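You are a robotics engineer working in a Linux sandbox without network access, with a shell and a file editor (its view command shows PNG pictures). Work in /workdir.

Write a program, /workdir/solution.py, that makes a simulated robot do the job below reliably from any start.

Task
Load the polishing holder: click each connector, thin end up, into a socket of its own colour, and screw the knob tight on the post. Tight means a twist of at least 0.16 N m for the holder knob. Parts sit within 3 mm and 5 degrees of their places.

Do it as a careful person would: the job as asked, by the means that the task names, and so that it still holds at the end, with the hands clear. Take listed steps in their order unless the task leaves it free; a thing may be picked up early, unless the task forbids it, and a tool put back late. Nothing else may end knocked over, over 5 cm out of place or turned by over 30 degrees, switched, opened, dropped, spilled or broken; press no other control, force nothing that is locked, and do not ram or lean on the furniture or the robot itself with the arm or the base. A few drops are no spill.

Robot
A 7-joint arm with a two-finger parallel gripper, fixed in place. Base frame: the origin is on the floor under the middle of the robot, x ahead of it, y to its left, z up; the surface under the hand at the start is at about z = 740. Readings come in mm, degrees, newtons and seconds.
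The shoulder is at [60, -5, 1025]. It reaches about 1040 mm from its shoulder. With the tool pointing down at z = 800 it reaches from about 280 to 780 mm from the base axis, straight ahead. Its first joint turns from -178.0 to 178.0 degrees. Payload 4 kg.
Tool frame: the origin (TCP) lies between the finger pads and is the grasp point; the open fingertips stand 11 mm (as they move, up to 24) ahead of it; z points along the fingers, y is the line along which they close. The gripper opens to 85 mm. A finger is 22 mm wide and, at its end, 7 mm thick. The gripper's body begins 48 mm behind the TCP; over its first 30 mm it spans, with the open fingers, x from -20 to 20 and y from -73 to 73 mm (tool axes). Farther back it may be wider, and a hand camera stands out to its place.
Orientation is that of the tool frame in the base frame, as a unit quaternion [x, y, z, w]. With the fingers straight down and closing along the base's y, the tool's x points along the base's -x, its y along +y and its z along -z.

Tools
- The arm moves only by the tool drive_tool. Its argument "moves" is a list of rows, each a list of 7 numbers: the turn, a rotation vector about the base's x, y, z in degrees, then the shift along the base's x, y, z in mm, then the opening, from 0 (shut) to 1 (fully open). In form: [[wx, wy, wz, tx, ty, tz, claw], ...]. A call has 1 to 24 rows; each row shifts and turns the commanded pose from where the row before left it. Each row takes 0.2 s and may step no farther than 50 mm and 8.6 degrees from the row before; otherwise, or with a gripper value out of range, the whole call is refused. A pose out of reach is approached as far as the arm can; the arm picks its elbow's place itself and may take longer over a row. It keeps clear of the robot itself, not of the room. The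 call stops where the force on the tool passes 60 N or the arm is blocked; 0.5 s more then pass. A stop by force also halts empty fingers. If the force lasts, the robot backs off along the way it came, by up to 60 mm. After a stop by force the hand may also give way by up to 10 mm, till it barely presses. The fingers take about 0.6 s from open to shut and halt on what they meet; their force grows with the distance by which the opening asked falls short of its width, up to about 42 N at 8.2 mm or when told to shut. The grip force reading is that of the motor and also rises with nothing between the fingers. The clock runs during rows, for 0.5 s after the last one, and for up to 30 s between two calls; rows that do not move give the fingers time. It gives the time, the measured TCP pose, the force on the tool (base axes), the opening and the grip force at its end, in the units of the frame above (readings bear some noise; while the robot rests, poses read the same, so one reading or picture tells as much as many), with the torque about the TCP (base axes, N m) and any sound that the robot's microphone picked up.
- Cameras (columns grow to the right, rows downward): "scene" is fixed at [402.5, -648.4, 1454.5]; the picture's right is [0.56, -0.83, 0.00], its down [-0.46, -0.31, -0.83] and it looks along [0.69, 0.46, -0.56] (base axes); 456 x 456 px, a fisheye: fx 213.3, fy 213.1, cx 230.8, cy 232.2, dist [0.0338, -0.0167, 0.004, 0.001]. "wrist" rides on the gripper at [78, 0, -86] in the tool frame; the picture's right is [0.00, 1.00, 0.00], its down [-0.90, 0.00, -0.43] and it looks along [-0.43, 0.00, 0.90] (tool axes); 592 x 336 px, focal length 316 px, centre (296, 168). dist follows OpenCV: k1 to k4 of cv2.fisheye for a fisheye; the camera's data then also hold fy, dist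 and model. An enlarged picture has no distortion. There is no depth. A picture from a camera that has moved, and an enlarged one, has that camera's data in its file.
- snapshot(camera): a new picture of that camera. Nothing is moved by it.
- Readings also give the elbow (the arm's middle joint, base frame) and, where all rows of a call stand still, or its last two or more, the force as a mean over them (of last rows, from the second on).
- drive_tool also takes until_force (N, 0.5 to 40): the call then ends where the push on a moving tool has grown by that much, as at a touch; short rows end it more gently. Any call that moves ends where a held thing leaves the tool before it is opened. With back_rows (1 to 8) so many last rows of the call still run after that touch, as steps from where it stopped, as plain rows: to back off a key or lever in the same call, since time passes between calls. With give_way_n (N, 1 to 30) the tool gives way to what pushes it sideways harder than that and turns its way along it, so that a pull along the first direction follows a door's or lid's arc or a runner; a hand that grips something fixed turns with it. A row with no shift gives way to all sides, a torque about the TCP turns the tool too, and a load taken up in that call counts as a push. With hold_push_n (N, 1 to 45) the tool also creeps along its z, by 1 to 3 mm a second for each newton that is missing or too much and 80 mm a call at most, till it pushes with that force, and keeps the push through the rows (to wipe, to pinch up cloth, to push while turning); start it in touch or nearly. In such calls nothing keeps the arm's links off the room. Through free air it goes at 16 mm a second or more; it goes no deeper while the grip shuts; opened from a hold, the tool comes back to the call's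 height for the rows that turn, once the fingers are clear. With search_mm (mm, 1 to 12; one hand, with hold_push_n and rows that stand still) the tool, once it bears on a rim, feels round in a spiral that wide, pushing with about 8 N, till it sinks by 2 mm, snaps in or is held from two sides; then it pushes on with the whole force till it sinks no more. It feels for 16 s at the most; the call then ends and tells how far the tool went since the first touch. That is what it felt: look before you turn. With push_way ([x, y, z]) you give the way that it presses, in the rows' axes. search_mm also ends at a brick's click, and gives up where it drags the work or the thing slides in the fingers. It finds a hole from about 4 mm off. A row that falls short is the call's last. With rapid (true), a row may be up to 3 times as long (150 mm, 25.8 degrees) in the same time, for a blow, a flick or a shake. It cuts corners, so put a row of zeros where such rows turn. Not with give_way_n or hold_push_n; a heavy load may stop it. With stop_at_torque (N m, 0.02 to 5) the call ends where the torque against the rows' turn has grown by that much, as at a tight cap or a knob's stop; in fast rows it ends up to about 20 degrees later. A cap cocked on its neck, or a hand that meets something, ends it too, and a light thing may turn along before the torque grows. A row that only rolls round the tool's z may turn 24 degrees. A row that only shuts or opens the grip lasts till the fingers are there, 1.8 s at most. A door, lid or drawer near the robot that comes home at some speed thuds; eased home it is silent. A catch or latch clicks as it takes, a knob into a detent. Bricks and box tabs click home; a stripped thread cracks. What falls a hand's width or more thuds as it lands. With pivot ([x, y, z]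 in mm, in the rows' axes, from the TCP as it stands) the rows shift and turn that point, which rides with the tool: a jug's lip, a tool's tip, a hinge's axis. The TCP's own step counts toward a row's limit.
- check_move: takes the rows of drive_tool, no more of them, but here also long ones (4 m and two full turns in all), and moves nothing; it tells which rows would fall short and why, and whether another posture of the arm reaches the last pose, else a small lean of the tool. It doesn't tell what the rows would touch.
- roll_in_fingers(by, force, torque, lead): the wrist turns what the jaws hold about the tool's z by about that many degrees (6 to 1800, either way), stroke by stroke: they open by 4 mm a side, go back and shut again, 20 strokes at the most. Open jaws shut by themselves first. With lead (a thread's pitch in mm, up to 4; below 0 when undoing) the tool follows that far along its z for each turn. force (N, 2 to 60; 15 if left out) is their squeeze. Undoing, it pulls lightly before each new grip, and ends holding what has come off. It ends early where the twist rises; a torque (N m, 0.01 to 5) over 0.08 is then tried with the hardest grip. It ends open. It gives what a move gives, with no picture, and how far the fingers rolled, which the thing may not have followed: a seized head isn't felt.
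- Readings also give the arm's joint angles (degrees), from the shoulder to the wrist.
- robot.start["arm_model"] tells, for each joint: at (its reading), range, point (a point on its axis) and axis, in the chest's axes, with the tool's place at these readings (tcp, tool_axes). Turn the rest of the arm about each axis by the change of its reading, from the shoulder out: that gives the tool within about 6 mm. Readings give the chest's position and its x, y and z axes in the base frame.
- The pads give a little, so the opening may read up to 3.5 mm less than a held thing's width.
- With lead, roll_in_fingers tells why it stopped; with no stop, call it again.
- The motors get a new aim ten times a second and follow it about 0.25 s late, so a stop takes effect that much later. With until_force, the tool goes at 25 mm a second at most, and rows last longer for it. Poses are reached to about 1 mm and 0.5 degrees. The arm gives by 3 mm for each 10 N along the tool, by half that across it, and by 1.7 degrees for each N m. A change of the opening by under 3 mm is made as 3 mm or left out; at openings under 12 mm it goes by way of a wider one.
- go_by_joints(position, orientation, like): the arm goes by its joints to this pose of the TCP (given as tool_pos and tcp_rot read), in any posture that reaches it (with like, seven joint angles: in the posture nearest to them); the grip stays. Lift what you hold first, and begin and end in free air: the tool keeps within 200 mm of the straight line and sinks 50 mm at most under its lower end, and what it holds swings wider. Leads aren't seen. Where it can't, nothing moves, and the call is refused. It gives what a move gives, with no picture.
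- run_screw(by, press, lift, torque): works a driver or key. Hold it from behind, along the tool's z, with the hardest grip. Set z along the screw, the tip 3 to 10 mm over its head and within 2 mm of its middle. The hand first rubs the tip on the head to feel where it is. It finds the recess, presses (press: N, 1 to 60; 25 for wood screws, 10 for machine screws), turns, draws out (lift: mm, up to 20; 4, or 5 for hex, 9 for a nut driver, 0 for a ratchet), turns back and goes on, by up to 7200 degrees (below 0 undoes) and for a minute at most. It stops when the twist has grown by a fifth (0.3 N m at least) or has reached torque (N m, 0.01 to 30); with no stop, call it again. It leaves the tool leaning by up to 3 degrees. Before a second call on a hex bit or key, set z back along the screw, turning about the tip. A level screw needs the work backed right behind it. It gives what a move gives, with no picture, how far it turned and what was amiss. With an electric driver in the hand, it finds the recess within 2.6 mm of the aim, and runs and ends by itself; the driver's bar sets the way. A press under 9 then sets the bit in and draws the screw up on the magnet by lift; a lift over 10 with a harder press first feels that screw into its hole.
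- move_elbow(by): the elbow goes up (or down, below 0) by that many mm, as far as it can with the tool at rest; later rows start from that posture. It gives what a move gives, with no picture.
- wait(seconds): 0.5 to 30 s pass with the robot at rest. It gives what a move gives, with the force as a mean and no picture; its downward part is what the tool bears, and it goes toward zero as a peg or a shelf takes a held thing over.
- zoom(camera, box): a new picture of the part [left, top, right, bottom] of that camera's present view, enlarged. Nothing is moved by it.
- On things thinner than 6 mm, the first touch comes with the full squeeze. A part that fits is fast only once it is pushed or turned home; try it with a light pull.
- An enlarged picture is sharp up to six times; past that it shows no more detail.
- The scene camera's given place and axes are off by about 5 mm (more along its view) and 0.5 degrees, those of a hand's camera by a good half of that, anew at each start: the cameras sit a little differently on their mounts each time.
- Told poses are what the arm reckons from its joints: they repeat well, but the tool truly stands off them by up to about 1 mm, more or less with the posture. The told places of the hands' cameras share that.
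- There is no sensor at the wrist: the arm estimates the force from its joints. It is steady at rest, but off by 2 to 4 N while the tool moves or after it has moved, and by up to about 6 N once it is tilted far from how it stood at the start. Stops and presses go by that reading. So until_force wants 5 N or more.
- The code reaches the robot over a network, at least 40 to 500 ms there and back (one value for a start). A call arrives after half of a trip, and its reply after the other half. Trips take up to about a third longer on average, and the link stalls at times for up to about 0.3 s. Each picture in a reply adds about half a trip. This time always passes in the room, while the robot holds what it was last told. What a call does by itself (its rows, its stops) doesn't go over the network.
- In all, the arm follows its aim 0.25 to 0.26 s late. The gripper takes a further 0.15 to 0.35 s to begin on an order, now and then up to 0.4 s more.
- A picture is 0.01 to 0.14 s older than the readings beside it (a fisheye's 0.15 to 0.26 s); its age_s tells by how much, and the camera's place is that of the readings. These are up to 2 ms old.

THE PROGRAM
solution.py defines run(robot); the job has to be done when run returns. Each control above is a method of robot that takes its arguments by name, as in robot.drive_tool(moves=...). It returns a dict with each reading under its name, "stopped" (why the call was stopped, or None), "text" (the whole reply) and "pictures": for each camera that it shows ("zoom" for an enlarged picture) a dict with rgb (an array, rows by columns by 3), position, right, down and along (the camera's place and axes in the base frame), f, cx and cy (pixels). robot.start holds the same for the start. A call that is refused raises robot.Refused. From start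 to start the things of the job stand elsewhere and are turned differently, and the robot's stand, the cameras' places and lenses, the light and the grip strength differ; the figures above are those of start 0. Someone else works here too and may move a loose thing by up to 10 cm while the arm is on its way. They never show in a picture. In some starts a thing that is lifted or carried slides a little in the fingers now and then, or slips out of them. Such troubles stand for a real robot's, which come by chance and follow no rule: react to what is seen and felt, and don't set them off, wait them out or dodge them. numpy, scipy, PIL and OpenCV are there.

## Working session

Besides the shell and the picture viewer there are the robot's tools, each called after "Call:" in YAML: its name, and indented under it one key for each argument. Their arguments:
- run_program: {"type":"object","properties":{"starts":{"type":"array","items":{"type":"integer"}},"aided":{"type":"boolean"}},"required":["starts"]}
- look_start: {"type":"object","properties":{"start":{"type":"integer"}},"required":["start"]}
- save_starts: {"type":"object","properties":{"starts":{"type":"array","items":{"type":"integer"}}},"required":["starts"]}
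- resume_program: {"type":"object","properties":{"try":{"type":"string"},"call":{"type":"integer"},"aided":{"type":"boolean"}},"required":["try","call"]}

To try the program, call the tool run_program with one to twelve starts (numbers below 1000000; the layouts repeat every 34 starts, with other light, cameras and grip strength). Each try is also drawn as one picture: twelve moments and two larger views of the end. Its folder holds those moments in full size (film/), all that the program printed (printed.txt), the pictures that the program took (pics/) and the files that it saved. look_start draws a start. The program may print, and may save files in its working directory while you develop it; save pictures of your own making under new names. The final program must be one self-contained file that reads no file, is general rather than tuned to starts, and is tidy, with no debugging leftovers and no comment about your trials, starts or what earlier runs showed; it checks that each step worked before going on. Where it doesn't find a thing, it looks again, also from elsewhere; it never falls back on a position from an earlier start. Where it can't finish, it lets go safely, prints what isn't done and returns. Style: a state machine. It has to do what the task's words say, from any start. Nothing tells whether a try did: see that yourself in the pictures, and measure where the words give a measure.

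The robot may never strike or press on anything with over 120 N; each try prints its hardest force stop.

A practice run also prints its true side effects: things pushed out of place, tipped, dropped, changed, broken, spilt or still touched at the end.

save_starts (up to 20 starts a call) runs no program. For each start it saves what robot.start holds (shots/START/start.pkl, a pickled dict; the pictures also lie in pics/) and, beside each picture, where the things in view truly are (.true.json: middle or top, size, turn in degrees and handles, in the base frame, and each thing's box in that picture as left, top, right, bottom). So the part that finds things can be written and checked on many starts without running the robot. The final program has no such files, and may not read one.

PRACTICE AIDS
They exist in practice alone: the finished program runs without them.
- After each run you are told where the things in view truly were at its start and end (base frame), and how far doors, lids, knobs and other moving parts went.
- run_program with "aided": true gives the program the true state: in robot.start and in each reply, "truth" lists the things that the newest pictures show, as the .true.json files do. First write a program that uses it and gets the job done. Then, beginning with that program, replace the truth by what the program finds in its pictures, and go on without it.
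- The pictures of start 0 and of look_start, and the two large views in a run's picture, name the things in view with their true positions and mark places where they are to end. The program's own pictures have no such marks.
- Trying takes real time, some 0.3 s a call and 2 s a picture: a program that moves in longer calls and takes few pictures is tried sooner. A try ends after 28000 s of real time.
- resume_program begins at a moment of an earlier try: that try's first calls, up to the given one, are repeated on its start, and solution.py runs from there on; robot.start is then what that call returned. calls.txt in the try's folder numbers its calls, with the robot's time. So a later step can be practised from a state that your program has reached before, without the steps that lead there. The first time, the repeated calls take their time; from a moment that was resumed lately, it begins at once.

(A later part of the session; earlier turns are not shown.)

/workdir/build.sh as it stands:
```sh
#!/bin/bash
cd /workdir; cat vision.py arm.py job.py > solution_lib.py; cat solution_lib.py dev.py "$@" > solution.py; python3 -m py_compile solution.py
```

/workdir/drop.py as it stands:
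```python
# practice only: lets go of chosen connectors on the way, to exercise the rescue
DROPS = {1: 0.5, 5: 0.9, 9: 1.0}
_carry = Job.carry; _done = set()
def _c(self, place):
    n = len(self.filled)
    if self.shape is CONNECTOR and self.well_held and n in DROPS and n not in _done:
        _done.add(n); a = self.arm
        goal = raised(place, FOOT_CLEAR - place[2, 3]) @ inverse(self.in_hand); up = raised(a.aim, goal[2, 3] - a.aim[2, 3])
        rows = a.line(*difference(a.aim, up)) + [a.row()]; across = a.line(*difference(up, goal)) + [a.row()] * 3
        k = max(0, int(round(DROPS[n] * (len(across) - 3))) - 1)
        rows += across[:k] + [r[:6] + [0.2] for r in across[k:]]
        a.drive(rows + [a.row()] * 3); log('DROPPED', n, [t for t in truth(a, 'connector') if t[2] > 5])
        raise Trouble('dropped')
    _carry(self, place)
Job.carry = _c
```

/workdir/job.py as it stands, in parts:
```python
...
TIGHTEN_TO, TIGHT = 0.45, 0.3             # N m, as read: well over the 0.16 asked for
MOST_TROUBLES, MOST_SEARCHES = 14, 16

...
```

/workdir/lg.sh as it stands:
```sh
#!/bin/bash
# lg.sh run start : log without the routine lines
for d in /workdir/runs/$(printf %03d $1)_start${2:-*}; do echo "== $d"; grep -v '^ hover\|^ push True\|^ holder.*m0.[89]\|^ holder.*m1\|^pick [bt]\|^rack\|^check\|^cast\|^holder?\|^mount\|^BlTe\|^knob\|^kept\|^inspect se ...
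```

```bash
cd /workdir; grep -h "tighten" runs/01[5-8]*/log.txt | sed 's/\[(\[.*//' | awk '{print $(NF-2),$(NF-1),$NF}' | tr '\n' ';'; grep -il "crack" runs/*/printed.txt runs/*/log.txt
```

```text
np.float64(0.21), np.float64(0.37)] 0.31;np.float64(0.3), np.float64(0.36)] 0.2675;np.float64(0.31), np.float64(0.6)] 0.6625;np.float64(0.34), np.float64(0.24)] 0.03249999999999997;np.float64(-0.23), np.float64(-0.33)] 0.0325;[np.float64(0.2), np.float64(0.38)] 0.12250000000000003;np.float64(0.21), np.float64(0.38)] 0.24499999999999997;np.float64(0.33), np.float64(0.39)] 0.49749999999999994;0 [np.float64(0.51)] 0.3875;0.22 0.06] 0.009999999999999995;0.28 0.47] 0.4000000000000001;0.31 0.55] 0.4175;0.36 0.46] 0.35750000000000004;[0.28 0.52] 0.5575;0.37 0.46] 0.5375;0.42 0.47] 0.2674999999999999;0.19 0.45] 0.31499999999999995;-0.22 -0.07] 0.0325;0.34 0.47] 0.24999999999999997;0.35 0.53] 0.48499999999999993;0.29 0.46] 0.33499999999999996;0.35 0.58] 0.5025000000000001;[0.28 0.63] 0.62;0.27 0.47] 0.4775;0.35 0.62] 0.6525;0.42 0.53] 0.395;0.42 0.45] 0.38;
```

```bash
cd /workdir && cp vision.py vision_v3.py && cp arm.py arm_v3.py && cp job.py job_v3.py && sed -i 's/^MOST_TROUBLES, MOST_SEARCHES = 14, 16/MOST_TROUBLES, MOST_SEARCHES = 24, 16/' job.py && ./build.sh drop.py
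```

```text
(no output)
```

Call:
run_program:
  starts: [1,12,22,8]
  aided: true

```text
start 1: the program ran to its end; ended at 1531 s after 725 calls; force stops 0; side effects: none; picture: runs/027_start1/film.png
truly, at the start (base frame, mm): polishing holder middle [639.0, 122.0, 772.0], turned -83.0 degrees; blue connector middle [667.0, 311.0, 772.0], turned -84.0 degrees; beige connector middle [577.0, -79.0, 772.0], turned -78.0 degrees; blue connector middle [591.0, -141.0, 772.0], turned -78.0 degrees; teal connector middle [671.0, 279.0, 772.0], turned -84.0 degrees; blue connector middle [604.0, -204.0, 772.0], turned -78.0 degrees; teal connector middle [584.0, -110.0, 772.0], turned -78.0 degrees; blue connector middle [664.0, 343.0, 772.0], turned -84.0 degrees; beige connector middle [597.0, -173.0, 772.0], turned -78.0 degrees; teal connector middle [570.0, -48.0, 772.0], turned -78.0 degrees; holder knob middle [707.0, -32.0, 754.0], turned -31.0 degrees; connector rack middle [663.0, 358.0, 748.0], turned -84.0 degrees
truly, at the end (base frame, mm): polishing holder middle [639.0, 122.0, 772.0], turned -83.0 degrees; blue connector middle [686.0, 128.0, 783.0], turned -83.0 degrees; beige connector middle [595.0, 141.0, 783.0], turned 97.0 degrees; teal connector middle [667.0, 83.0, 783.0], turned -83.0 degrees; blue connector middle [591.0, 116.0, 783.0], turned -84.0 degrees; beige connector middle [658.0, 166.0, 783.0], turned -83.0 degrees; teal connector middle [677.0, 151.0, 783.0], turned -83.0 degrees; blue connector middle [644.0, 74.0, 783.0], turned -83.0 degrees; beige connector middle [683.0, 103.0, 783.0], turned -83.0 degrees; teal connector middle [610.0, 160.0, 783.0], turned -83.0 degrees; blue connector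 middle [633.0, 170.0, 783.0], turned 96.0 degrees; beige connector middle [620.0, 78.0, 783.0], turned -83.0 degrees; teal connector middle [600.0, 93.0, 783.0], turned -83.0 degrees; holder knob middle [639.0, 122.0, 808.0], turned 42.0 degrees; leaflet middle [856.0, 181.0, 873.0], turned -90.0 degrees; connector rack middle [661.0, 357.0, 748.0], turned -85.0 degrees
carry_connector: dropped
carry_connector: dropped
carry_connector: dropped
Done: all connectors are clicked in and the knob is tight.

start 12: the program ran to its end; ended at 1507 s after 738 calls; force stops 0; side effects: none; picture: runs/027_start12/film.png
truly, at the start (base frame, mm): polishing holder middle [807.0, 52.0, 772.0], turned -81.0 degrees; blue connector middle [664.0, 141.0, 772.0], turned -91.0 degrees; teal connector middle [668.0, 269.0, 772.0], turned -91.0 degrees; blue connector middle [665.0, -46.0, 772.0], turned -87.0 degrees; beige connector middle [667.0, 237.0, 772.0], turned -91.0 degrees; teal connector middle [664.0, 109.0, 772.0], turned -91.0 degrees; blue connector middle [669.0, -110.0, 772.0], turned -87.0 degrees; beige connector middle [666.0, 205.0, 772.0], turned -91.0 degrees; blue connector middle [665.0, 173.0, 772.0], turned -91.0 degrees; beige connector middle [667.0, -78.0, 772.0], turned -87.0 degrees; holder knob middle [747.0, -149.0, 754.0], turned -72.0 degrees
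truly, at the end (base frame, mm): polishing holder middle [807.0, 52.0, 772.0], turned -81.0 degrees; blue connector middle [815.0, 5.0, 783.0], turned -81.0 degrees; beige connector middle [824.0, 97.0, 783.0], turned -81.0 degrees; teal connector middle [770.0, 21.0, 783.0], turned -81.0 degrees; blue connector middle [799.0, 100.0, 783.0], turned -81.0 degrees; beige connector middle [762.0, 69.0, 784.0], turned -81.0 degrees; teal connector middle [776.0, 89.0, 783.0], turned -81.0 degrees; blue connector middle [854.0, 60.0, 783.0], turned -81.0 degrees; beige connector middle [790.0, 7.0, 783.0], turned -81.0 degrees; teal connector middle [844.0, 83.0, 783.0], turned 99.0 degrees; blue connector middle [759.0, 44.0, 783.0], turned -81.0 degrees; beige connector middle [852.0, 35.0, 783.0], turned -81.0 degrees; teal connector middle [837.0, 15.0, 783.0], turned -81.0 degrees; holder knob middle [807.0, 52.0, 808.0], turned 3.0 degrees; connector rack middle [662.0, -30.0, 748.0], turned -88.0 degrees; leaflet middle [1032.0, -32.0, 873.0], turned -92.0 degrees
carry_connector: dropped
carry_connector: dropped
carry_connector: dropped
Done: all connectors are clicked in and the knob is tight.

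start 22: the program ran to its end; ended at 2700 s after 1248 calls; force stops 0; side effects: none; picture: runs/027_start22/film.png
truly, at the start (base frame, mm): polishing holder middle [737.0, 22.0, 772.0], turned -90.0 degrees; blue connector middle [678.0, 172.0, 772.0], turned -67.0 degrees; beige connector middle [703.0, -160.0, 772.0], turned -90.0 degrees; blue connector middle [703.0, -224.0, 772.0], turned -90.0 degrees; teal connector middle [691.0, 143.0, 772.0], turned -67.0 degrees; blue connector middle [703.0, -288.0, 772.0], turned -90.0 degrees; teal connector middle [703.0, -192.0, 772.0], turned -90.0 degrees; beige connector middle [703.0, -256.0, 772.0], turned -90.0 degrees; teal connector middle [703.0, -128.0, 772.0], turned -90.0 degrees; holder knob middle [857.0, -188.0, 754.0], turned -98.0 degrees; connector rack middle [703.0, -208.0, 748.0], turned -90.0 degrees
truly, at the end (base frame, mm): polishing holder middle [736.0, 23.0, 772.0], turned -89.0 degrees; blue connector middle [784.0, 24.0, 783.0], turned -89.0 degrees; beige connector middle [694.0, 46.0, 783.0], turned 91.0 degrees; teal connector middle [760.0, -18.0, 783.0], turned -89.0 degrees; blue connector middle [688.0, 22.0, 783.0], turned -88.0 degrees; beige connector middle [759.0, 65.0, 783.0], turned -88.0 degrees; teal connector middle [777.0, 48.0, 783.0], turned -89.0 degrees; blue connector middle [736.0, -25.0, 783.0], turned -89.0 degrees; beige connector middle [778.0, 0.0, 783.0], turned -89.0 degrees; teal connector middle [711.0, 64.0, 783.0], turned -89.0 degrees; blue connector middle [735.0, 71.0, 783.0], turned -89.0 degrees; beige connector middle [712.0, -19.0, 783.0], turned -89.0 degrees; teal connector middle [694.0, -2.0, 783.0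], turned -89.0 degrees; holder knob middle [736.0, 23.0, 808.0], turned -23.0 degrees; connector rack middle [657.0, 215.0, 748.0], turned -67.0 degrees; connector rack middle [701.0, -206.0, 748.0], turned -90.0 degrees
carry_connector: dropped
carry_connector: dropped
fetch_stray: the fingers did not get the part
fetch_stray: the fingers did not get the part
fetch_stray: the fingers did not get the part
fetch_stray: the fingers did not get the part
fetch_stray: the fingers did not get the part
fetch_stray: the fingers did not get the part
fetch_stray: the fingers did not get the part
fetch_stray: the fingers did not get the part
fetch_stray: the fingers did not get the part
carry_connector: dropped
lay_stray: stopped in row 23: the held thing left the tool; the commanded pose is now the measured one
inspect: a connector is missing from its socket
Done: all connectors are clicked in and the knob is tight.

start 8: the program ran to its end; ended at 2348 s after 1047 calls; force stops 0; side effects: none; picture: runs/027_start8/film.png
truly, at the start (base frame, mm): polishing holder middle [731.0, 114.0, 772.0], turned -91.0 degrees; blue connector middle [689.0, 298.0, 772.0], turned -59.0 degrees; beige connector middle [581.0, 80.0, 772.0], turned -101.0 degrees; teal connector middle [624.0, 409.0, 772.0], turned -59.0 degrees; blue connector middle [569.0, 18.0, 772.0], turned -101.0 degrees; beige connector middle [640.0, 381.0, 772.0], turned -59.0 degrees; teal connector middle [705.0, 271.0, 772.0], turned -59.0 degrees; blue connector middle [556.0, -45.0, 772.0], turned -101.0 degrees; beige connector middle [656.0, 354.0, 772.0], turned -59.0 degrees; teal connector middle [575.0, 49.0, 772.0], turned -101.0 degrees; blue connector middle [673.0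, 326.0, 772.0], turned -59.0 degrees; beige connector middle [562.0, -14.0, 772.0], turned -101.0 degrees; teal connector middle [587.0, 112.0, 772.0], turned -101.0 degrees; holder knob middle [837.0, 11.0, 754.0], turned -92.0 degrees; connector rack middle [572.0, 33.0, 748.0], turned -101.0 degrees; connector rack middle [664.0, 340.0, 748.0], turned -59.0 degrees
truly, at the end (base frame, mm): polishing holder middle [731.0, 114.0, 772.0], turned -91.0 degrees; blue connector middle [731.0, 66.0, 783.0], turned -91.0 degrees; beige connector middle [756.0, 156.0, 783.0], turned -91.0 degrees; teal connector middle [689.0, 91.0, 783.0], turned 89.0 degrees; blue connector middle [732.0, 162.0, 783.0], turned 89.0 degrees; beige connector middle [690.0, 139.0, 783.0], turned 89.0 degrees; teal connector middle [708.0, 156.0, 783.0], turned -90.0 degrees; blue connector middle [779.0, 114.0, 783.0], turned -91.0 degrees; beige connector middle [707.0, 73.0, 783.0], turned -91.0 degrees; teal connector middle [773.0, 138.0, 783.0], turned 89.0 degrees; blue connector middle [683.0, 115.0, 783.0], turned -90.0 degrees; beige connector middle [773.0, 90.0, 783.0], turned -90.0 degrees; teal connector middle [755.0, 72.0, 783.0], turned -91.0 degrees; holder knob middle [731.0, 114.0, 808.0], turned -24.0 degrees; connector rack middle [570.0, 33.0, 748.0], turned -101.0 degrees; leaflet middle [995.0, 26.0, 873.0], turned -96.0 degrees
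carry_connector: dropped
carry_connector: dropped
fetch_stray: the fingers did not get the part
fetch_stray: the fingers did not get the part
fetch_stray: the fingers did not get the part
fetch_stray: the fingers did not get the part
fetch_stray: the fingers did not get the part
carry_connector: dropped
carry_connector: stopped in row 8: the held thing left the tool; the commanded pose is now the measured one
Done: all connectors are clicked in and the knob is tight.
```

```bash
cd /workdir && cat > lg2.sh <<'EOF'
#!/bin/bash
/workdir/lg.sh "$1" "${2:-*}" 400 | grep -v 'merits\|^strays?\|^stray fit\|^ held\|^ set \[\|^ stroke\|^Be\|^Bl\|^Te' | sed "s/array//g; s/'name': //; s/  */ /g" | cut -c1-${3:-170}
EOF
chmod +x lg2.sh; ./lg2.sh 27
```

```text
== /workdir/runs/027_start1
DROPPED 1 [([657.0, 151.0, 769.0], -81.0, 74)]
TROUBLE carry_connector dropped 98.2 [673, 150, 861] [3, 48, -21, 72, 22, 53, -22] 0.0
carved 6 (([661.31, 127.4 , 761.01]), ([-0.17, 0.94, 0.3 ]), 'true [-0.19 0.43 0.64] tilt 74')
bed 6931 (470.0 340.0 740.0 y90.0) 0.00025860147278103796
grasp 8.691744398571501 (655.8 158.4 791.4 y-79.9) [ 0. 0. -1.] 18 1.6608122533038152
 down -0.3046871476838078
 set down -0.07462167865151059 7.6 [62, 60, 30, 67, -16, 67, 54] [239, 322, 1228]
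carved 6 (([471.08, 340.31, 744.91]), ([ 0.02, 1. , -0.01]), 'true [-0.63 0.05 -0.68] tilt 90')
 raising 7.6 -0.04387147701322647
 set down -0.6354771046914038 7.2 [1, 64, -5, 111, -92, 59, 175] [438, 3, 1206]
carved 6 (([470.09, 340.06, 739.92]), ([-0., -0., 1.]), 'true [-0.97 0.02 0.43] tilt 0')
pick standing (470.0 340.0 740.0 y-1.3) [#36 (469.8 339.8 740.0 y-0.4) m0.96 n106]
DROPPED 5 [([620.0, 129.0, 762.0], 15.0, 90)]
TROUBLE carry_connector dropped 484.9 [629, 168, 861] [17, 41, 0, 82, 1, 46, -11] 0.0
carved 6 (([613.71, 152.75, 762.92]), ([ 0.26, -0.97, -0.03]), 'true [-0.01 0.07 -0.18] tilt 90')
bed 6941 (470.0 340.0 740.0 y90.0) 0.00025860147278103796
grasp 13.357464183008968 (616.8 141.2 785.2 y104.8) [ 0. 0. -1.] 13 0.23552013686346918
 down 0.05915854462602965
 set down -0.43081823158001953 8.7 [44, 49, 6, 85, -6, 45, 54] [292, 219, 1299]
carved 6 (([470.61, 339.29, 744.31]), ([-0. , 1. , -0.02]), 'true [-0.5 0.06 0.15] tilt 90')
 raising 8.7 -0.18450274659517163
 set down -0.7712235310701772 8.7 [-4, 65, -13, 109, -86, 52, 173] [441, -35, 1200]
carved 6 (([469.99, 340.47, 739.96]), ([-0., -0., 1.]), 'true [-0.95 0.59 0.39] tilt 0')
pick standing (470.0 340.4 740.1 y90.3) [#62 (470.0 340.4 740.1 y90.3) m0.93 n102]
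DROPPED 9 [([617.0, 114.0, 762.0], 58.0, 90)]
TROUBLE carry_connector dropped 870.9 [589, 139, 860] [16, 36, 1, 92, 1, 41, -9] 0.0
carved 6 (([605.5 , 135.29, 762.12]), ([ 0.47, -0.88, -0. ]), 'true [-0.13 0.45 -0.11] tilt 90')
bed 6902 (470.0 340.0 740.0 y90.0) 0.00025860147278103796
grasp 23.230771826061783 (608.8 129.1 784.6 y118.1) [ 0.1 -0.18 -0.98] 13 -0.6353715475022188
 down 1.545619211361668
 set down -0.4171115720096168 7.2 [41, 46, 9, 94, -25, 36, 74] [293, 198, 1314]
carved 6 (([471.93, 339.28, 744.98]), ([-0.01, 1. , -0.01]), 'true [-0.77 0.07 -0.78] tilt 90')
 raising 7.2 0.9435982749120058
 set down -0.6655372813909253 7.2 [-1, 65, -9, 109, -88, 57, 172] [441, -16, 1202]
carved 6 (([471.06, 340.37, 740.24]), ([-0.01, -0.01, 1. ]), 'true [-0.9 0.76 0.11] tilt 0')
pick standing (470.9 340.3 739.9 y0.4) [#88 (470.9 340.0 739.9 y0.3) m0.99 n109]
 tighten 7 [0.25 0.29 0.31 0.33 0.32 0.63] 0.5 2167
END 12 True 1530.5
== /workdir/runs/027_start12
DROPPED 1 [([711.0, 21.0, 746.0], -76.0, 85)]
TROUBLE carry_connector dropped 97.7 [838, 81, 861] [7, 65, 9, 30, -11, 67, 7] 0.0
carved 6 (([734.53, 26.83, 743.49]), ([-0.97, -0.24, 0.09]), 'true [0.29 0.05 0.19] tilt 85')
bed 7273 (510.0 -280.0 740.0 y-90.0) 0.005422584934662837
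grasp 2.6784633106927114 (722.9 24.0 764.6 y-166.1) [ 0. 0. -1.] 18 5.0
 down 0.06886483547191347
 set down 0.0648618398876124 8.8 [-35, 50, 0, 82, -5, 49, 129] [323, -192, 1290]
carved 6 (([ 511.02, -280.6 , 744.38]), ([-0.01, -1. , -0.01]), 'true [-0.83 0.25 -0.07] tilt 90')
 raising 8.8 0.6488789686668497
 set down -0.4187279154323278 8.8 [13, 65, 15, 102, 71, 53, -162] [436, 83, 1195]
carved 6 (([ 510.76, -280.2 , 740.15]), ([-0.01, -0.01, 1. ]), 'true [-0.52 -0.67 0.2 ] tilt 0')
pick standing (510.6 -280.3 739.9 y-90.4) [#36 (510.5 -280.8 739.9 y-89.9) m0.94 n103]
DROPPED 5 [([812.0, 92.0, 767.0], -1.0, 81)]
TROUBLE carry_connector dropped 497.4 [796, 99, 861] [8, 63, 2, 34, -2, 72, 2] 0.0
carved 5 (([809.37, 67.92, 759.76]), ([0.14, 0.96, 0.24]), 'true [-0.76 0.41 1.25] tilt 81')
bed 7250 (510.0 -280.0 740.0 y-90.0) 0.005422584934662837
grasp 12.201205075406202 (806.5 77.2 783.7 y-98.1) [ 0.17 -0.02 -0.98] 18 0.701813523528017
 down 0.1928768285465594
 set down 0.2572008839915725 11.2 [-31, 55, 16, 75, -27, 64, -32] [353, -185, 1261]
carved 6 (([ 507.94, -279.29, 745.07]), ([-0.01, -1. , -0.01]), 'true [-0.61 -0.06 -0.7 ] tilt 90')
 raising 7.2 0.11053437624218532
 set down -0.30530834716171285 7.2 [10, 65, 11, 102, 74, 56, -163] [437, 66, 1198]
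carved 6 (([ 509.34, -279.79, 739.99]), ([-0. , -0.01, 1. ]), 'true [-0.28 -1. 0.36] tilt 0')
pick standing (509.3 -280.0 739.6 y-0.8) [#62 (509.7 -280.5 739.6 y-1.4) m0.95 n104]
DROPPED 9 [([763.0, -6.0, 764.0], 141.0, 99)]
TROUBLE carry_connector dropped 879.2 [758, 68, 860] [6, 56, 2, 51, -3, 62, 5] 0.0
carved 6 (([780.31, 12.09, 766.21]), ([-0.71, -0.7 , -0.13]), 'true [ 0.1 -0.92 0.88] tilt 99')
bed 7194 (510.0 -280.0 740.0 y-90.0) 0.005422584934662837
grasp 5.163180142798366 (761.2 -6.7 783.4 y-135.4) [ 0. 0. -1.] 18 2.6357943787738805
 down -0.18682289509786187
 set down 0.7467917773188901 11.5 [-17, 50, 24, 89, -21, 42, 139] [367, -101, 1292]
carved 6 (([ 507.83, -280.12, 744.38]), ([ 0. , -1. , -0.02]), 'true [-0.9 -0.24 0.07] tilt 90')
 raising 8.8 -0.07096077589619654
 set down -0.6214213905701627 8.8 [11, 65, 12, 102, 74, 56, -163] [437, 70, 1196]
carved 6 (([ 511.88, -280.86, 739.89]), ([-0.01, -0. , 1. ]), 'true [-0.72 -0.1 0.46] tilt 0')
pick standing (511.7 -280.9 739.7 y-89.8) [#88 (511.5 -281.1 739.7 y-89.4) m0.99 n109]
 tighten 8 [0.28 0.26 0.31 0.25 0.37 0.46] 0.42 2169
END 12 True 1507.1
== /workdir/runs/027_start22
DROPPED 1 [([792.0, 117.0, 744.0], -14.0, 90)]
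TROUBLE carry_connector dropped 89.8 [774, 46, 860] [2, 58, -3, 45, 4, 65, -5] 0.0
carved 6 (([786.03, 93.94, 745.66]), ([ 0.24, 0.97, -0.03]), 'true [ 0.17 -0.89 -0.96] tilt 90')
bed 5629 (550.0 -180.0 740.0 y-90.0) 0.0038836444523655017
grasp 7.337446227510303 (784.8 106.6 766.0 y-103.6) [ 0.17 -0.04 -0.98] 18 2.1209000090900076
 down 0.18698562770566696
 set down 0.21872338953744475 9.2 [-12, 48, 15, 89, -17, 44, -54] [368, -71, 1302]
carved 6 (([ 551. , -178.7 , 743.84]), ([ 0.01, -1. , 0.01]), 'true [-0.18 -0.65 0.04] tilt 90')
 raising 8.8 -0.2356841404171064
 set down -0.456256844926088 8.8 [24, 68, 17, 91, 55, 60, -151] [418, 158, 1180]
carved 6 (([ 550.88, -179.52, 739.88]), ([-0.01, -0. , 1. ]), 'true [-0.72 -0.43 0.47] tilt 0')
pick standing (550.7 -179.6 740.1 y-89.6) [#36 (550.4 -180.0 740.1 y-87.5) m0.97 n107]
DROPPED 5 [([759.0, 29.0, 762.0], 81.0, 90)]
TROUBLE carry_connector dropped 456.3 [732, 70, 859] [10, 52, 10, 60, -9, 58, 0] 0.0
carved 6 (([762.25, 55.7 , 761.27]), ([-0.11, -0.99, 0.04]), 'true [-0.47 -2.23 -0.28] tilt 90')
bed 5582 (550.0 -180.0 740.0 y-90.0) 0.0038836444523655017
grasp 48.38121390557709 (753.1 38.6 783.2 y-96.5) [ 0.17 -0.02 -0.98] 18 -2.1209177441478317
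 down 15.561192549461566
TROUBLE fetch_stray the fingers did not get the part 570.2 [753, 38, 798] [11, 59, 18, 58, -16, 54, 88] 0.0
carved 5 (([761.81, 56.24, 762.91]), ([-0.1 , -1. , -0.02]), 'true [-0.39 -2.71 -0.5 ] tilt 90')
grasp 47.90986607703905 (758.2 50.6 783.4 y-95.6) [ 0. 0. -1.] 18 -2.1799220551953553
 down 42.834006504941726
TROUBLE fetch_stray the fingers did not get the part 669.3 [758, 50, 826] [0, 68, -13, 30, 12, 81, 76] 0.0
carved 5 (([761.98, 55.13, 762.81]), ([-0.1 , -0.99, -0.02]), 'true [-0.41 -1.62 -0.42] tilt 90')
grasp 49.450845742115504 (757.7 43.5 783.2 y-96.0) [ 0. 0. -1.] 18 -2.3145507509753855
 down 43.1180913769482
TROUBLE fetch_stray the fingers did not get the part 758.8 [757, 43, 826] [0, 68, -14, 31, 13, 81, 76] 0.0
carved 6 (([762.14, 55.36, 760.81]), ([-0.11, -0.99, 0.04]), 'true [-0.43 -1.88 0.09] tilt 90')
grasp 52.5406143414197 (759.8 34.5 784.4 y-96.3) [ 0. 0. -1.] 13 -2.3375242149596573
 down 7.672810241299658
TROUBLE fetch_stray the fingers did not get the part 847.9 [760, 34, 792] [6, 69, 13, 33, -12, 78, 85] 0.0
carved 5 (([761.81, 55.49, 763.27]), ([-0.1 , -1. , -0.01]), 'true [-0.38 -1.96 -1.03] tilt 90')
grasp 49.16818301240535 (752.9 38.3 784.3 y-95.7) [ 0.17 -0.02 -0.98] 18 -1.7042502228834877
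 down 14.772436847873792
TROUBLE fetch_stray the fingers did not get the part 945.2 [753, 38, 799] [-1, 60, -14, 56, 17, 55, 71] 0.0
carved 5 (([761.39, 55.44, 764.15]), ([-0.09, -1. , -0.04]), 'true [-0.14 -1.91 -1.22] tilt 90')
grasp 46.54844020549422 (757.0 7.7 785.0 y-95.2) [ 0. 0. -1.] 13 -1.2750166298951626
 down 24.288564913281334
TROUBLE fetch_stray the fingers did not get the part 1037.0 [757, 8, 809] [6, 68, 25, 34, -23, 80, 92] 0.0
carved 6 (([762.23, 57.96, 762.38]), ([-0.11, -0.99, 0.01]), 'true [-0.62 -4.45 -0.59] tilt 90')
grasp 52.63168735468794 (759.3 58.3 784.9 y-96.1) [ 0. 0. -1.] 18 -2.0954956630585997
 down 21.960453555801564
 set down -0.2673399865925603 6.4 [-9, 45, 19, 90, -19, 46, 125] [359, -53, 1316]
carved 5 (([760.41, 56.71, 763.34]), ([-0.09, -1. , -0.02]), 'true [-0.3 -1.15 -0.93] tilt 90')
grasp 37.57000587058157 (758.6 35.8 785.7 y-94.9) [ 0. 0. -1.] 13 -0.9492934880570374
 down 7.828050882787579
TROUBLE fetch_stray the fingers did not get the part 1223.5 [758, 35, 793] [0, 70, -13, 32, 12, 78, 78] 0.0
carved 5 (([760.13, 56.3 , 763.24]), ([-0.08, -1. , -0.04]), 'true [-0.23 -0.74 -0.35] tilt 90')
grasp 52.919183190372806 (757.4 59.5 783.9 y-94.4) [ 0. 0. -1.] 18 -2.1664773642545683
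 down 18.591039863916308
TROUBLE fetch_stray the fingers did not get the part 1317.3 [757, 59, 802] [10, 69, 22, 32, -21, 80, 87] 0.0
carved 6 (([760.64, 56.99, 760.74]), ([-0.09, -0.99, 0.04]), 'true [-0.37 -1.47 0.24] tilt 90')
grasp 56.305297197367835 (751.0 6.7 783.4 y-95.3) [ 0. 0. -1.] 18 -1.8660289689799
 down 35.69432094185845
TROUBLE fetch_stray the fingers did not get the part 1410.2 [751, 6, 819] [5, 66, 20, 36, -18, 78, 91] 0.0
carved 5 (([760.05, 56.46, 762.61]), ([-0.08, -1. , 0. ]), 'true [-0.16 -0.88 -0.61] tilt 90')
grasp 52.56212834019337 (750.1 45.2 785.5 y-94.4) [ 0.17 -0.01 -0.98] 18 -1.8599858155145021
 down 0.8996347121311601
 set down -0.7666886809598736 7.6 [-32, 49, -17, 89, 18, 44, 97] [325, -172, 1301]
carved 6 (([ 545.67, -181.37, 744.56]), ([ 0. , -1. , -0.01]), 'true [-0.7 -0.98 -0.44] tilt 90')
 raising 7.2 -0.13934890750965678
 set down -0.23900272562855207 7.2 [14, 67, 1, 90, 66, 71, -156] [437, 92, 1188]
carved 6 (([ 550.92, -179.46, 739.86]), ([ 0. , -0.01, 1. ]), 'true [ 0.01 -1.34 0.49] tilt 0')
pick standing (551.0 -179.6 740.1 y0.1) [#179 (551.3 -179.9 740.1 y2.0) m0.94 n103]
DROPPED 9 [([638.0, 15.0, 744.0], 114.0, 90), ([547.0, -146.0, 744.0], 92.0, 90)]
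TROUBLE carry_connector dropped 1747.4 [689, 46, 861] [14, 46, 19, 73, -16, 52, 8] 0.0
carved 6 (([628.79, 38.7 , 744.5 ]), ([ 0.4 , -0.92, -0. ]), 'true [-0.73 -1.14 -0.44] tilt 90')
bed 5522 (510.0 280.0 740.0 y90.0) 0.007339887543152827
grasp 3.2702389911402374 (633.6 27.7 764.9 y113.8) [ 0. 0. -1.] 18 5.0
 down -0.11163859772671003
TROUBLE lay_stray stopped in row 23: the held thing left the tool; the commanded pose is now the measured one 1854.6 [513, 284, 846] [34, 41, 4, 85, -3, 53, 55] 0.0
carved 6 (([529.77, 243.11, 745.91]), ([ 0.41, 0.91, -0.03]), 'true [ 0.11 -0.57 -1.09] tilt 90')
grasp 2.98219623380734 (534.7 254.0 764.9 y-114.3) [ 0. 0. -1.] 18 5.0
 down 0.16709176794790892
 set down 0.22141814048893593 7.2 [23, 50, -15, 86, 17, 45, 44] [359, 124, 1293]
carved 6 (([510.81, 280.62, 745.49]), ([-0.01, 1. , -0.02]), 'true [-0.61 -1.27 -1.04] tilt 90')
 raising 7.2 0.4471059011428906
 set down 0.4005629069158658 7.2 [-13, 66, -15, 101, -71, 54, 162] [434, -94, 1194]
carved 6 (([511.03, 282.33, 740.53]), ([-0. , -0.01, 1. ]), 'true [ 0.05 -1.1 -0.18] tilt 0')
pick standing (511.0 282.1 740.2 y0.5) [#218 (511.4 281.9 740.2 y1.6) m0.99 n109]
inspect {2}
TROUBLE inspect a connector is missing from its socket 2157.2 [751, 24, 909] [8, 54, 19, 47, -16, 72, 6] 85.2
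carved 6 (([ 548.38, -169.49, 745.25]), ([-0.03, 1. , -0.01]), 'true [-0.7 -1.14 -1. ] tilt 90')
bed 5526 (510.0 280.0 740.0 y90.0) 0.007339887543152827
grasp 3.284822244054138 (548.0 -157.5 765.0 y91.6) [ 0. 0. -1.] 18 5.0
 down -0.19266941895500622
 set down 0.32040557499624356 7.2 [39, 49, 11, 87, -12, 44, -112] [308, 200, 1298]
carved 6 (([510.5 , 279.93, 745.49]), ([-0. , 1. , -0.01]), 'true [-0.42 -0.57 -1.13] tilt 90')
 raising 7.2 -0.4126552857600245
 set down 0.2437716962426748 7.2 [-10, 65, -10, 101, -75, 57, 163] [437, -73, 1198]
carved 6 (([511.72, 281.77, 740.16]), ([ 0., -0., 1.]), 'true [-0.72 -0.67 0.19] tilt 0')
pick standing (511.7 281.7 740.2 y0.2) [#241 (512.3 281.5 740.2 y1.6) m0.95 n104]
 tighten 4 [0.2 0.42 0.41 0.45] 0.38 2163
END 12 True 2700.4
== /workdir/runs/027_start8
DROPPED 1 [([652.0, 54.0, 744.0], -18.0, 90)]
TROUBLE carry_connector dropped 100.7 [769, 136, 861] [12, 59, 2, 43, 0, 66, -12] 0.0
carved 6 (([660.17, 76.83, 743.53]), ([-0.31, -0.95, 0.02]), 'true [-0.64 0.63 -0.05] tilt 90')
bed 6229 (470.0 -340.0 740.0 y-90.0) 0.00025860147278103796
grasp 8.073226415099786 (648.3 39.7 765.4 y-107.8) [ 0. 0. -1.] 18 2.970253374495428
 down -0.13250641438469302
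 set down -2.1162105784969754 6.5 [-37, 51, 9, 81, -10, 48, 140] [318, -206, 1286]
carved 6 (([ 470.48, -340.65, 744.51]), ([ 0.01, -1. , -0.01]), 'true [-0.81 1.3 -0.17] tilt 90')
 raising 8.9 0.4475077188103569
 set down 0.020153477156327426 8.9 [10, 66, 22, 111, 84, 45, -173] [440, 66, 1193]
carved 6 (([ 470.44, -341.35, 740.16]), ([-0.01, -0. , 1. ]), 'true [-1.17 0.39 0.19] tilt 0')
pick standing (470.2 -341.4 740.7 y-89.2) [#36 (469.5 -341.3 740.7 y-87.5) m0.89 n98]
DROPPED 5 [([716.0, 134.0, 762.0], -100.0, 90)]
TROUBLE carry_connector dropped 500.3 [727, 161, 860] [22, 54, 18, 56, -14, 61, -7] 0.0
carved 6 (([701.57, 114.81, 762.89]), ([ 0.62, 0.78, -0.01]), 'true [-0.93 -0.09 -0.56] tilt 90')
bed 6198 (470.0 -340.0 740.0 y-90.0) 0.001755035684511995
grasp 26.704213879055832 (704.0 117.9 785.2 y-128.5) [ 0.13 0.16 -0.98] 13 -0.9260391134699439
 down 9.690378130682575
TROUBLE fetch_stray the fingers did not get the part 619.8 [704, 118, 795] [14, 55, 17, 68, -29, 52, 62] 0.0
carved 6 (([701.5 , 114.67, 762.78]), ([ 0.62, 0.78, -0.01]), 'true [-0.89 0.08 -0.45] tilt 90')
grasp 34.92216509271873 (714.6 131.1 785.2 y-128.6) [ 0. 0. -1.] 13 -1.5702098438671328
 down 28.819339851973837
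TROUBLE fetch_stray the fingers did not get the part 723.6 [714, 130, 814] [7, 62, -8, 47, 7, 71, 36] 0.0
carved 6 (([701.69, 115.16, 763.44]), ([ 0.63, 0.78, -0.03]), 'true [-1.17 -0.32 -0.66] tilt 90')
grasp 34.76913227547211 (704.2 118.2 785.6 y-128.9) [ 0.13 0.16 -0.98] 13 -0.9312991830297506
 down 16.405614115119647
TROUBLE fetch_stray the fingers did not get the part 822.7 [704, 118, 802] [0, 55, -13, 67, 3, 49, 42] 0.0
carved 6 (([701.57, 114.78, 763.02]), ([ 0.62, 0.78, -0.02]), 'true [-0.95 -0.04 -0.43] tilt 90')
grasp 36.970900973324355 (720.3 138.2 785.0 y-128.6) [ 0. 0. -1.] 13 -1.4506453126197583
 down 13.616424050305568
TROUBLE fetch_stray the fingers did not get the part 913.1 [720, 138, 801] [19, 64, 24, 45, -23, 73, 49] 0.0
carved 6 (([701.62, 114.67, 763.37]), ([ 0.63, 0.78, -0.03]), 'true [-1.03 0.1 -0.7 ] tilt 90')
grasp 40.283301170344075 (726.5 140.9 785.0 y-128.7) [ 0. 0. -1.] 18 -1.41831946946468
 down 7.744547176040669
TROUBLE fetch_stray the fingers did not get the part 1028.5 [726, 140, 792] [9, 66, -9, 42, 8, 72, 36] 0.0
carved 6 (([701.5 , 115.2 , 763.44]), ([ 0.63, 0.77, -0.03]), 'true [-1.07 -0.29 -0.67] tilt 90')
grasp 38.202945173389466 (701.0 114.5 782.7 y-129.2) [ 0.26 0.32 -0.91] 13 -1.7134194470532726
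 down 7.278098609234576
 set down -0.8170884834744356 7.3 [-12, 46, 22, 104, 16, 20, -78] [358, -70, 1313]
carved 6 (([ 470.08, -340. , 745.49]), ([ 0.03, -1. , -0.02]), 'true [-0.87 0.63 -0.95] tilt 90')
 raising 7.6 0.8533346008919125
 set down 0.7223449506869883 7.3 [17, 68, 31, 112, 83, 36, -174] [437, 110, 1174]
carved 6 (([ 470.58, -341.15, 739.84]), ([-0., 0., 1.]), 'true [-0.47 1.03 0.51] tilt 0')
pick standing (470.5 -341.1 740.4 y1.8) [#129 (470.5 -340.9 740.4 y0.1) m0.95 n104]
DROPPED 9 [([694.0, 154.0, 767.0], 43.0, 75)]
TROUBLE carry_connector dropped 1429.1 [686, 138, 861] [15, 47, 4, 69, -1, 53, -12] 0.0
carved 6 (([679.19, 170.25, 758.78]), ([ 0.64, -0.7 , 0.32]), 'true [-0.91 1.02 0.33] tilt 75')
bed 6134 (470.0 -340.0 740.0 y-90.0) 0.003625608251498079
grasp 5.354106741546773 (683.0 166.0 783.3 y132.3) [ 0. 0. -1.] 18 1.483987226899444
 down -0.06183122768845806
 set down -0.31866328038358915 8.9 [-42, 59, 12, 67, -24, 72, -28] [323, -249, 1240]
carved 6 (([ 470.83, -339.33, 744.12]), ([ 0., -1., 0.]), 'true [-0.95 0.98 -0.16] tilt 90')
 raising 8.9 -0.09783559155937382
 set down 0.16591937529653933 8.9 [12, 66, 24, 110, 82, 43, -172] [439, 77, 1187]
carved 6 (([ 470.31, -340.56, 740.02]), ([-0.01, 0.01, 1. ]), 'true [-1.03 0.42 0.33] tilt 0')
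pick standing (470.1 -340.5 740.7 y-89.7) [#155 (469.6 -340.3 740.7 y-88.6) m0.98 n108]
TROUBLE carry_connector stopped in row 8: the held thing left the tool; the commanded pose is now the measured one 1732.8 [656, 228, 861] [30, 47, 17, 71, -14, 53, 1] 0.0
carved 6 (([637.04, 293.78, 744.17]), ([ 0.57, -0.83, 0. ]), 'true [-0.97 0.56 -0.24] tilt 90')
bed 6069 (470.0 -340.0 740.0 y-90.0) 0.0019888647059658525
grasp 9.04568709539108 (640.4 281.5 766.5 y124.4) [ 0.14 0.1 -0.98] 18 3.305551631106141
 down 0.24915722306286625
 set down 0.2474132919181784 9.2 [-31, 49, 15, 86, -16, 46, -36] [331, -172, 1296]
carved 6 (([ 469.61, -340.12, 744.7 ]), ([ 0.01, -1. , -0.02]), 'true [-0.77 0.76 -0.13] tilt 90')
 raising 8.9 -0.07351254505988436
 set down 0.5928106384224066 8.9 [10, 65, 22, 111, 85, 45, -173] [440, 63, 1193]
carved 6 (([ 470.82, -341.71, 740.3 ]), ([-0.01, 0. , 1. ]), 'true [-0.51 0.66 0.05] tilt 0')
pick standing (470.6 -341.7 740.5 y-89.6) [#172 (470.1 -341.5 740.5 y-88.1) m0.97 n107]
 tighten 8 [0.34 0.36 0.23 0.33 0.3 0.56] 0.51 2170
END 12 True 2348.3
```

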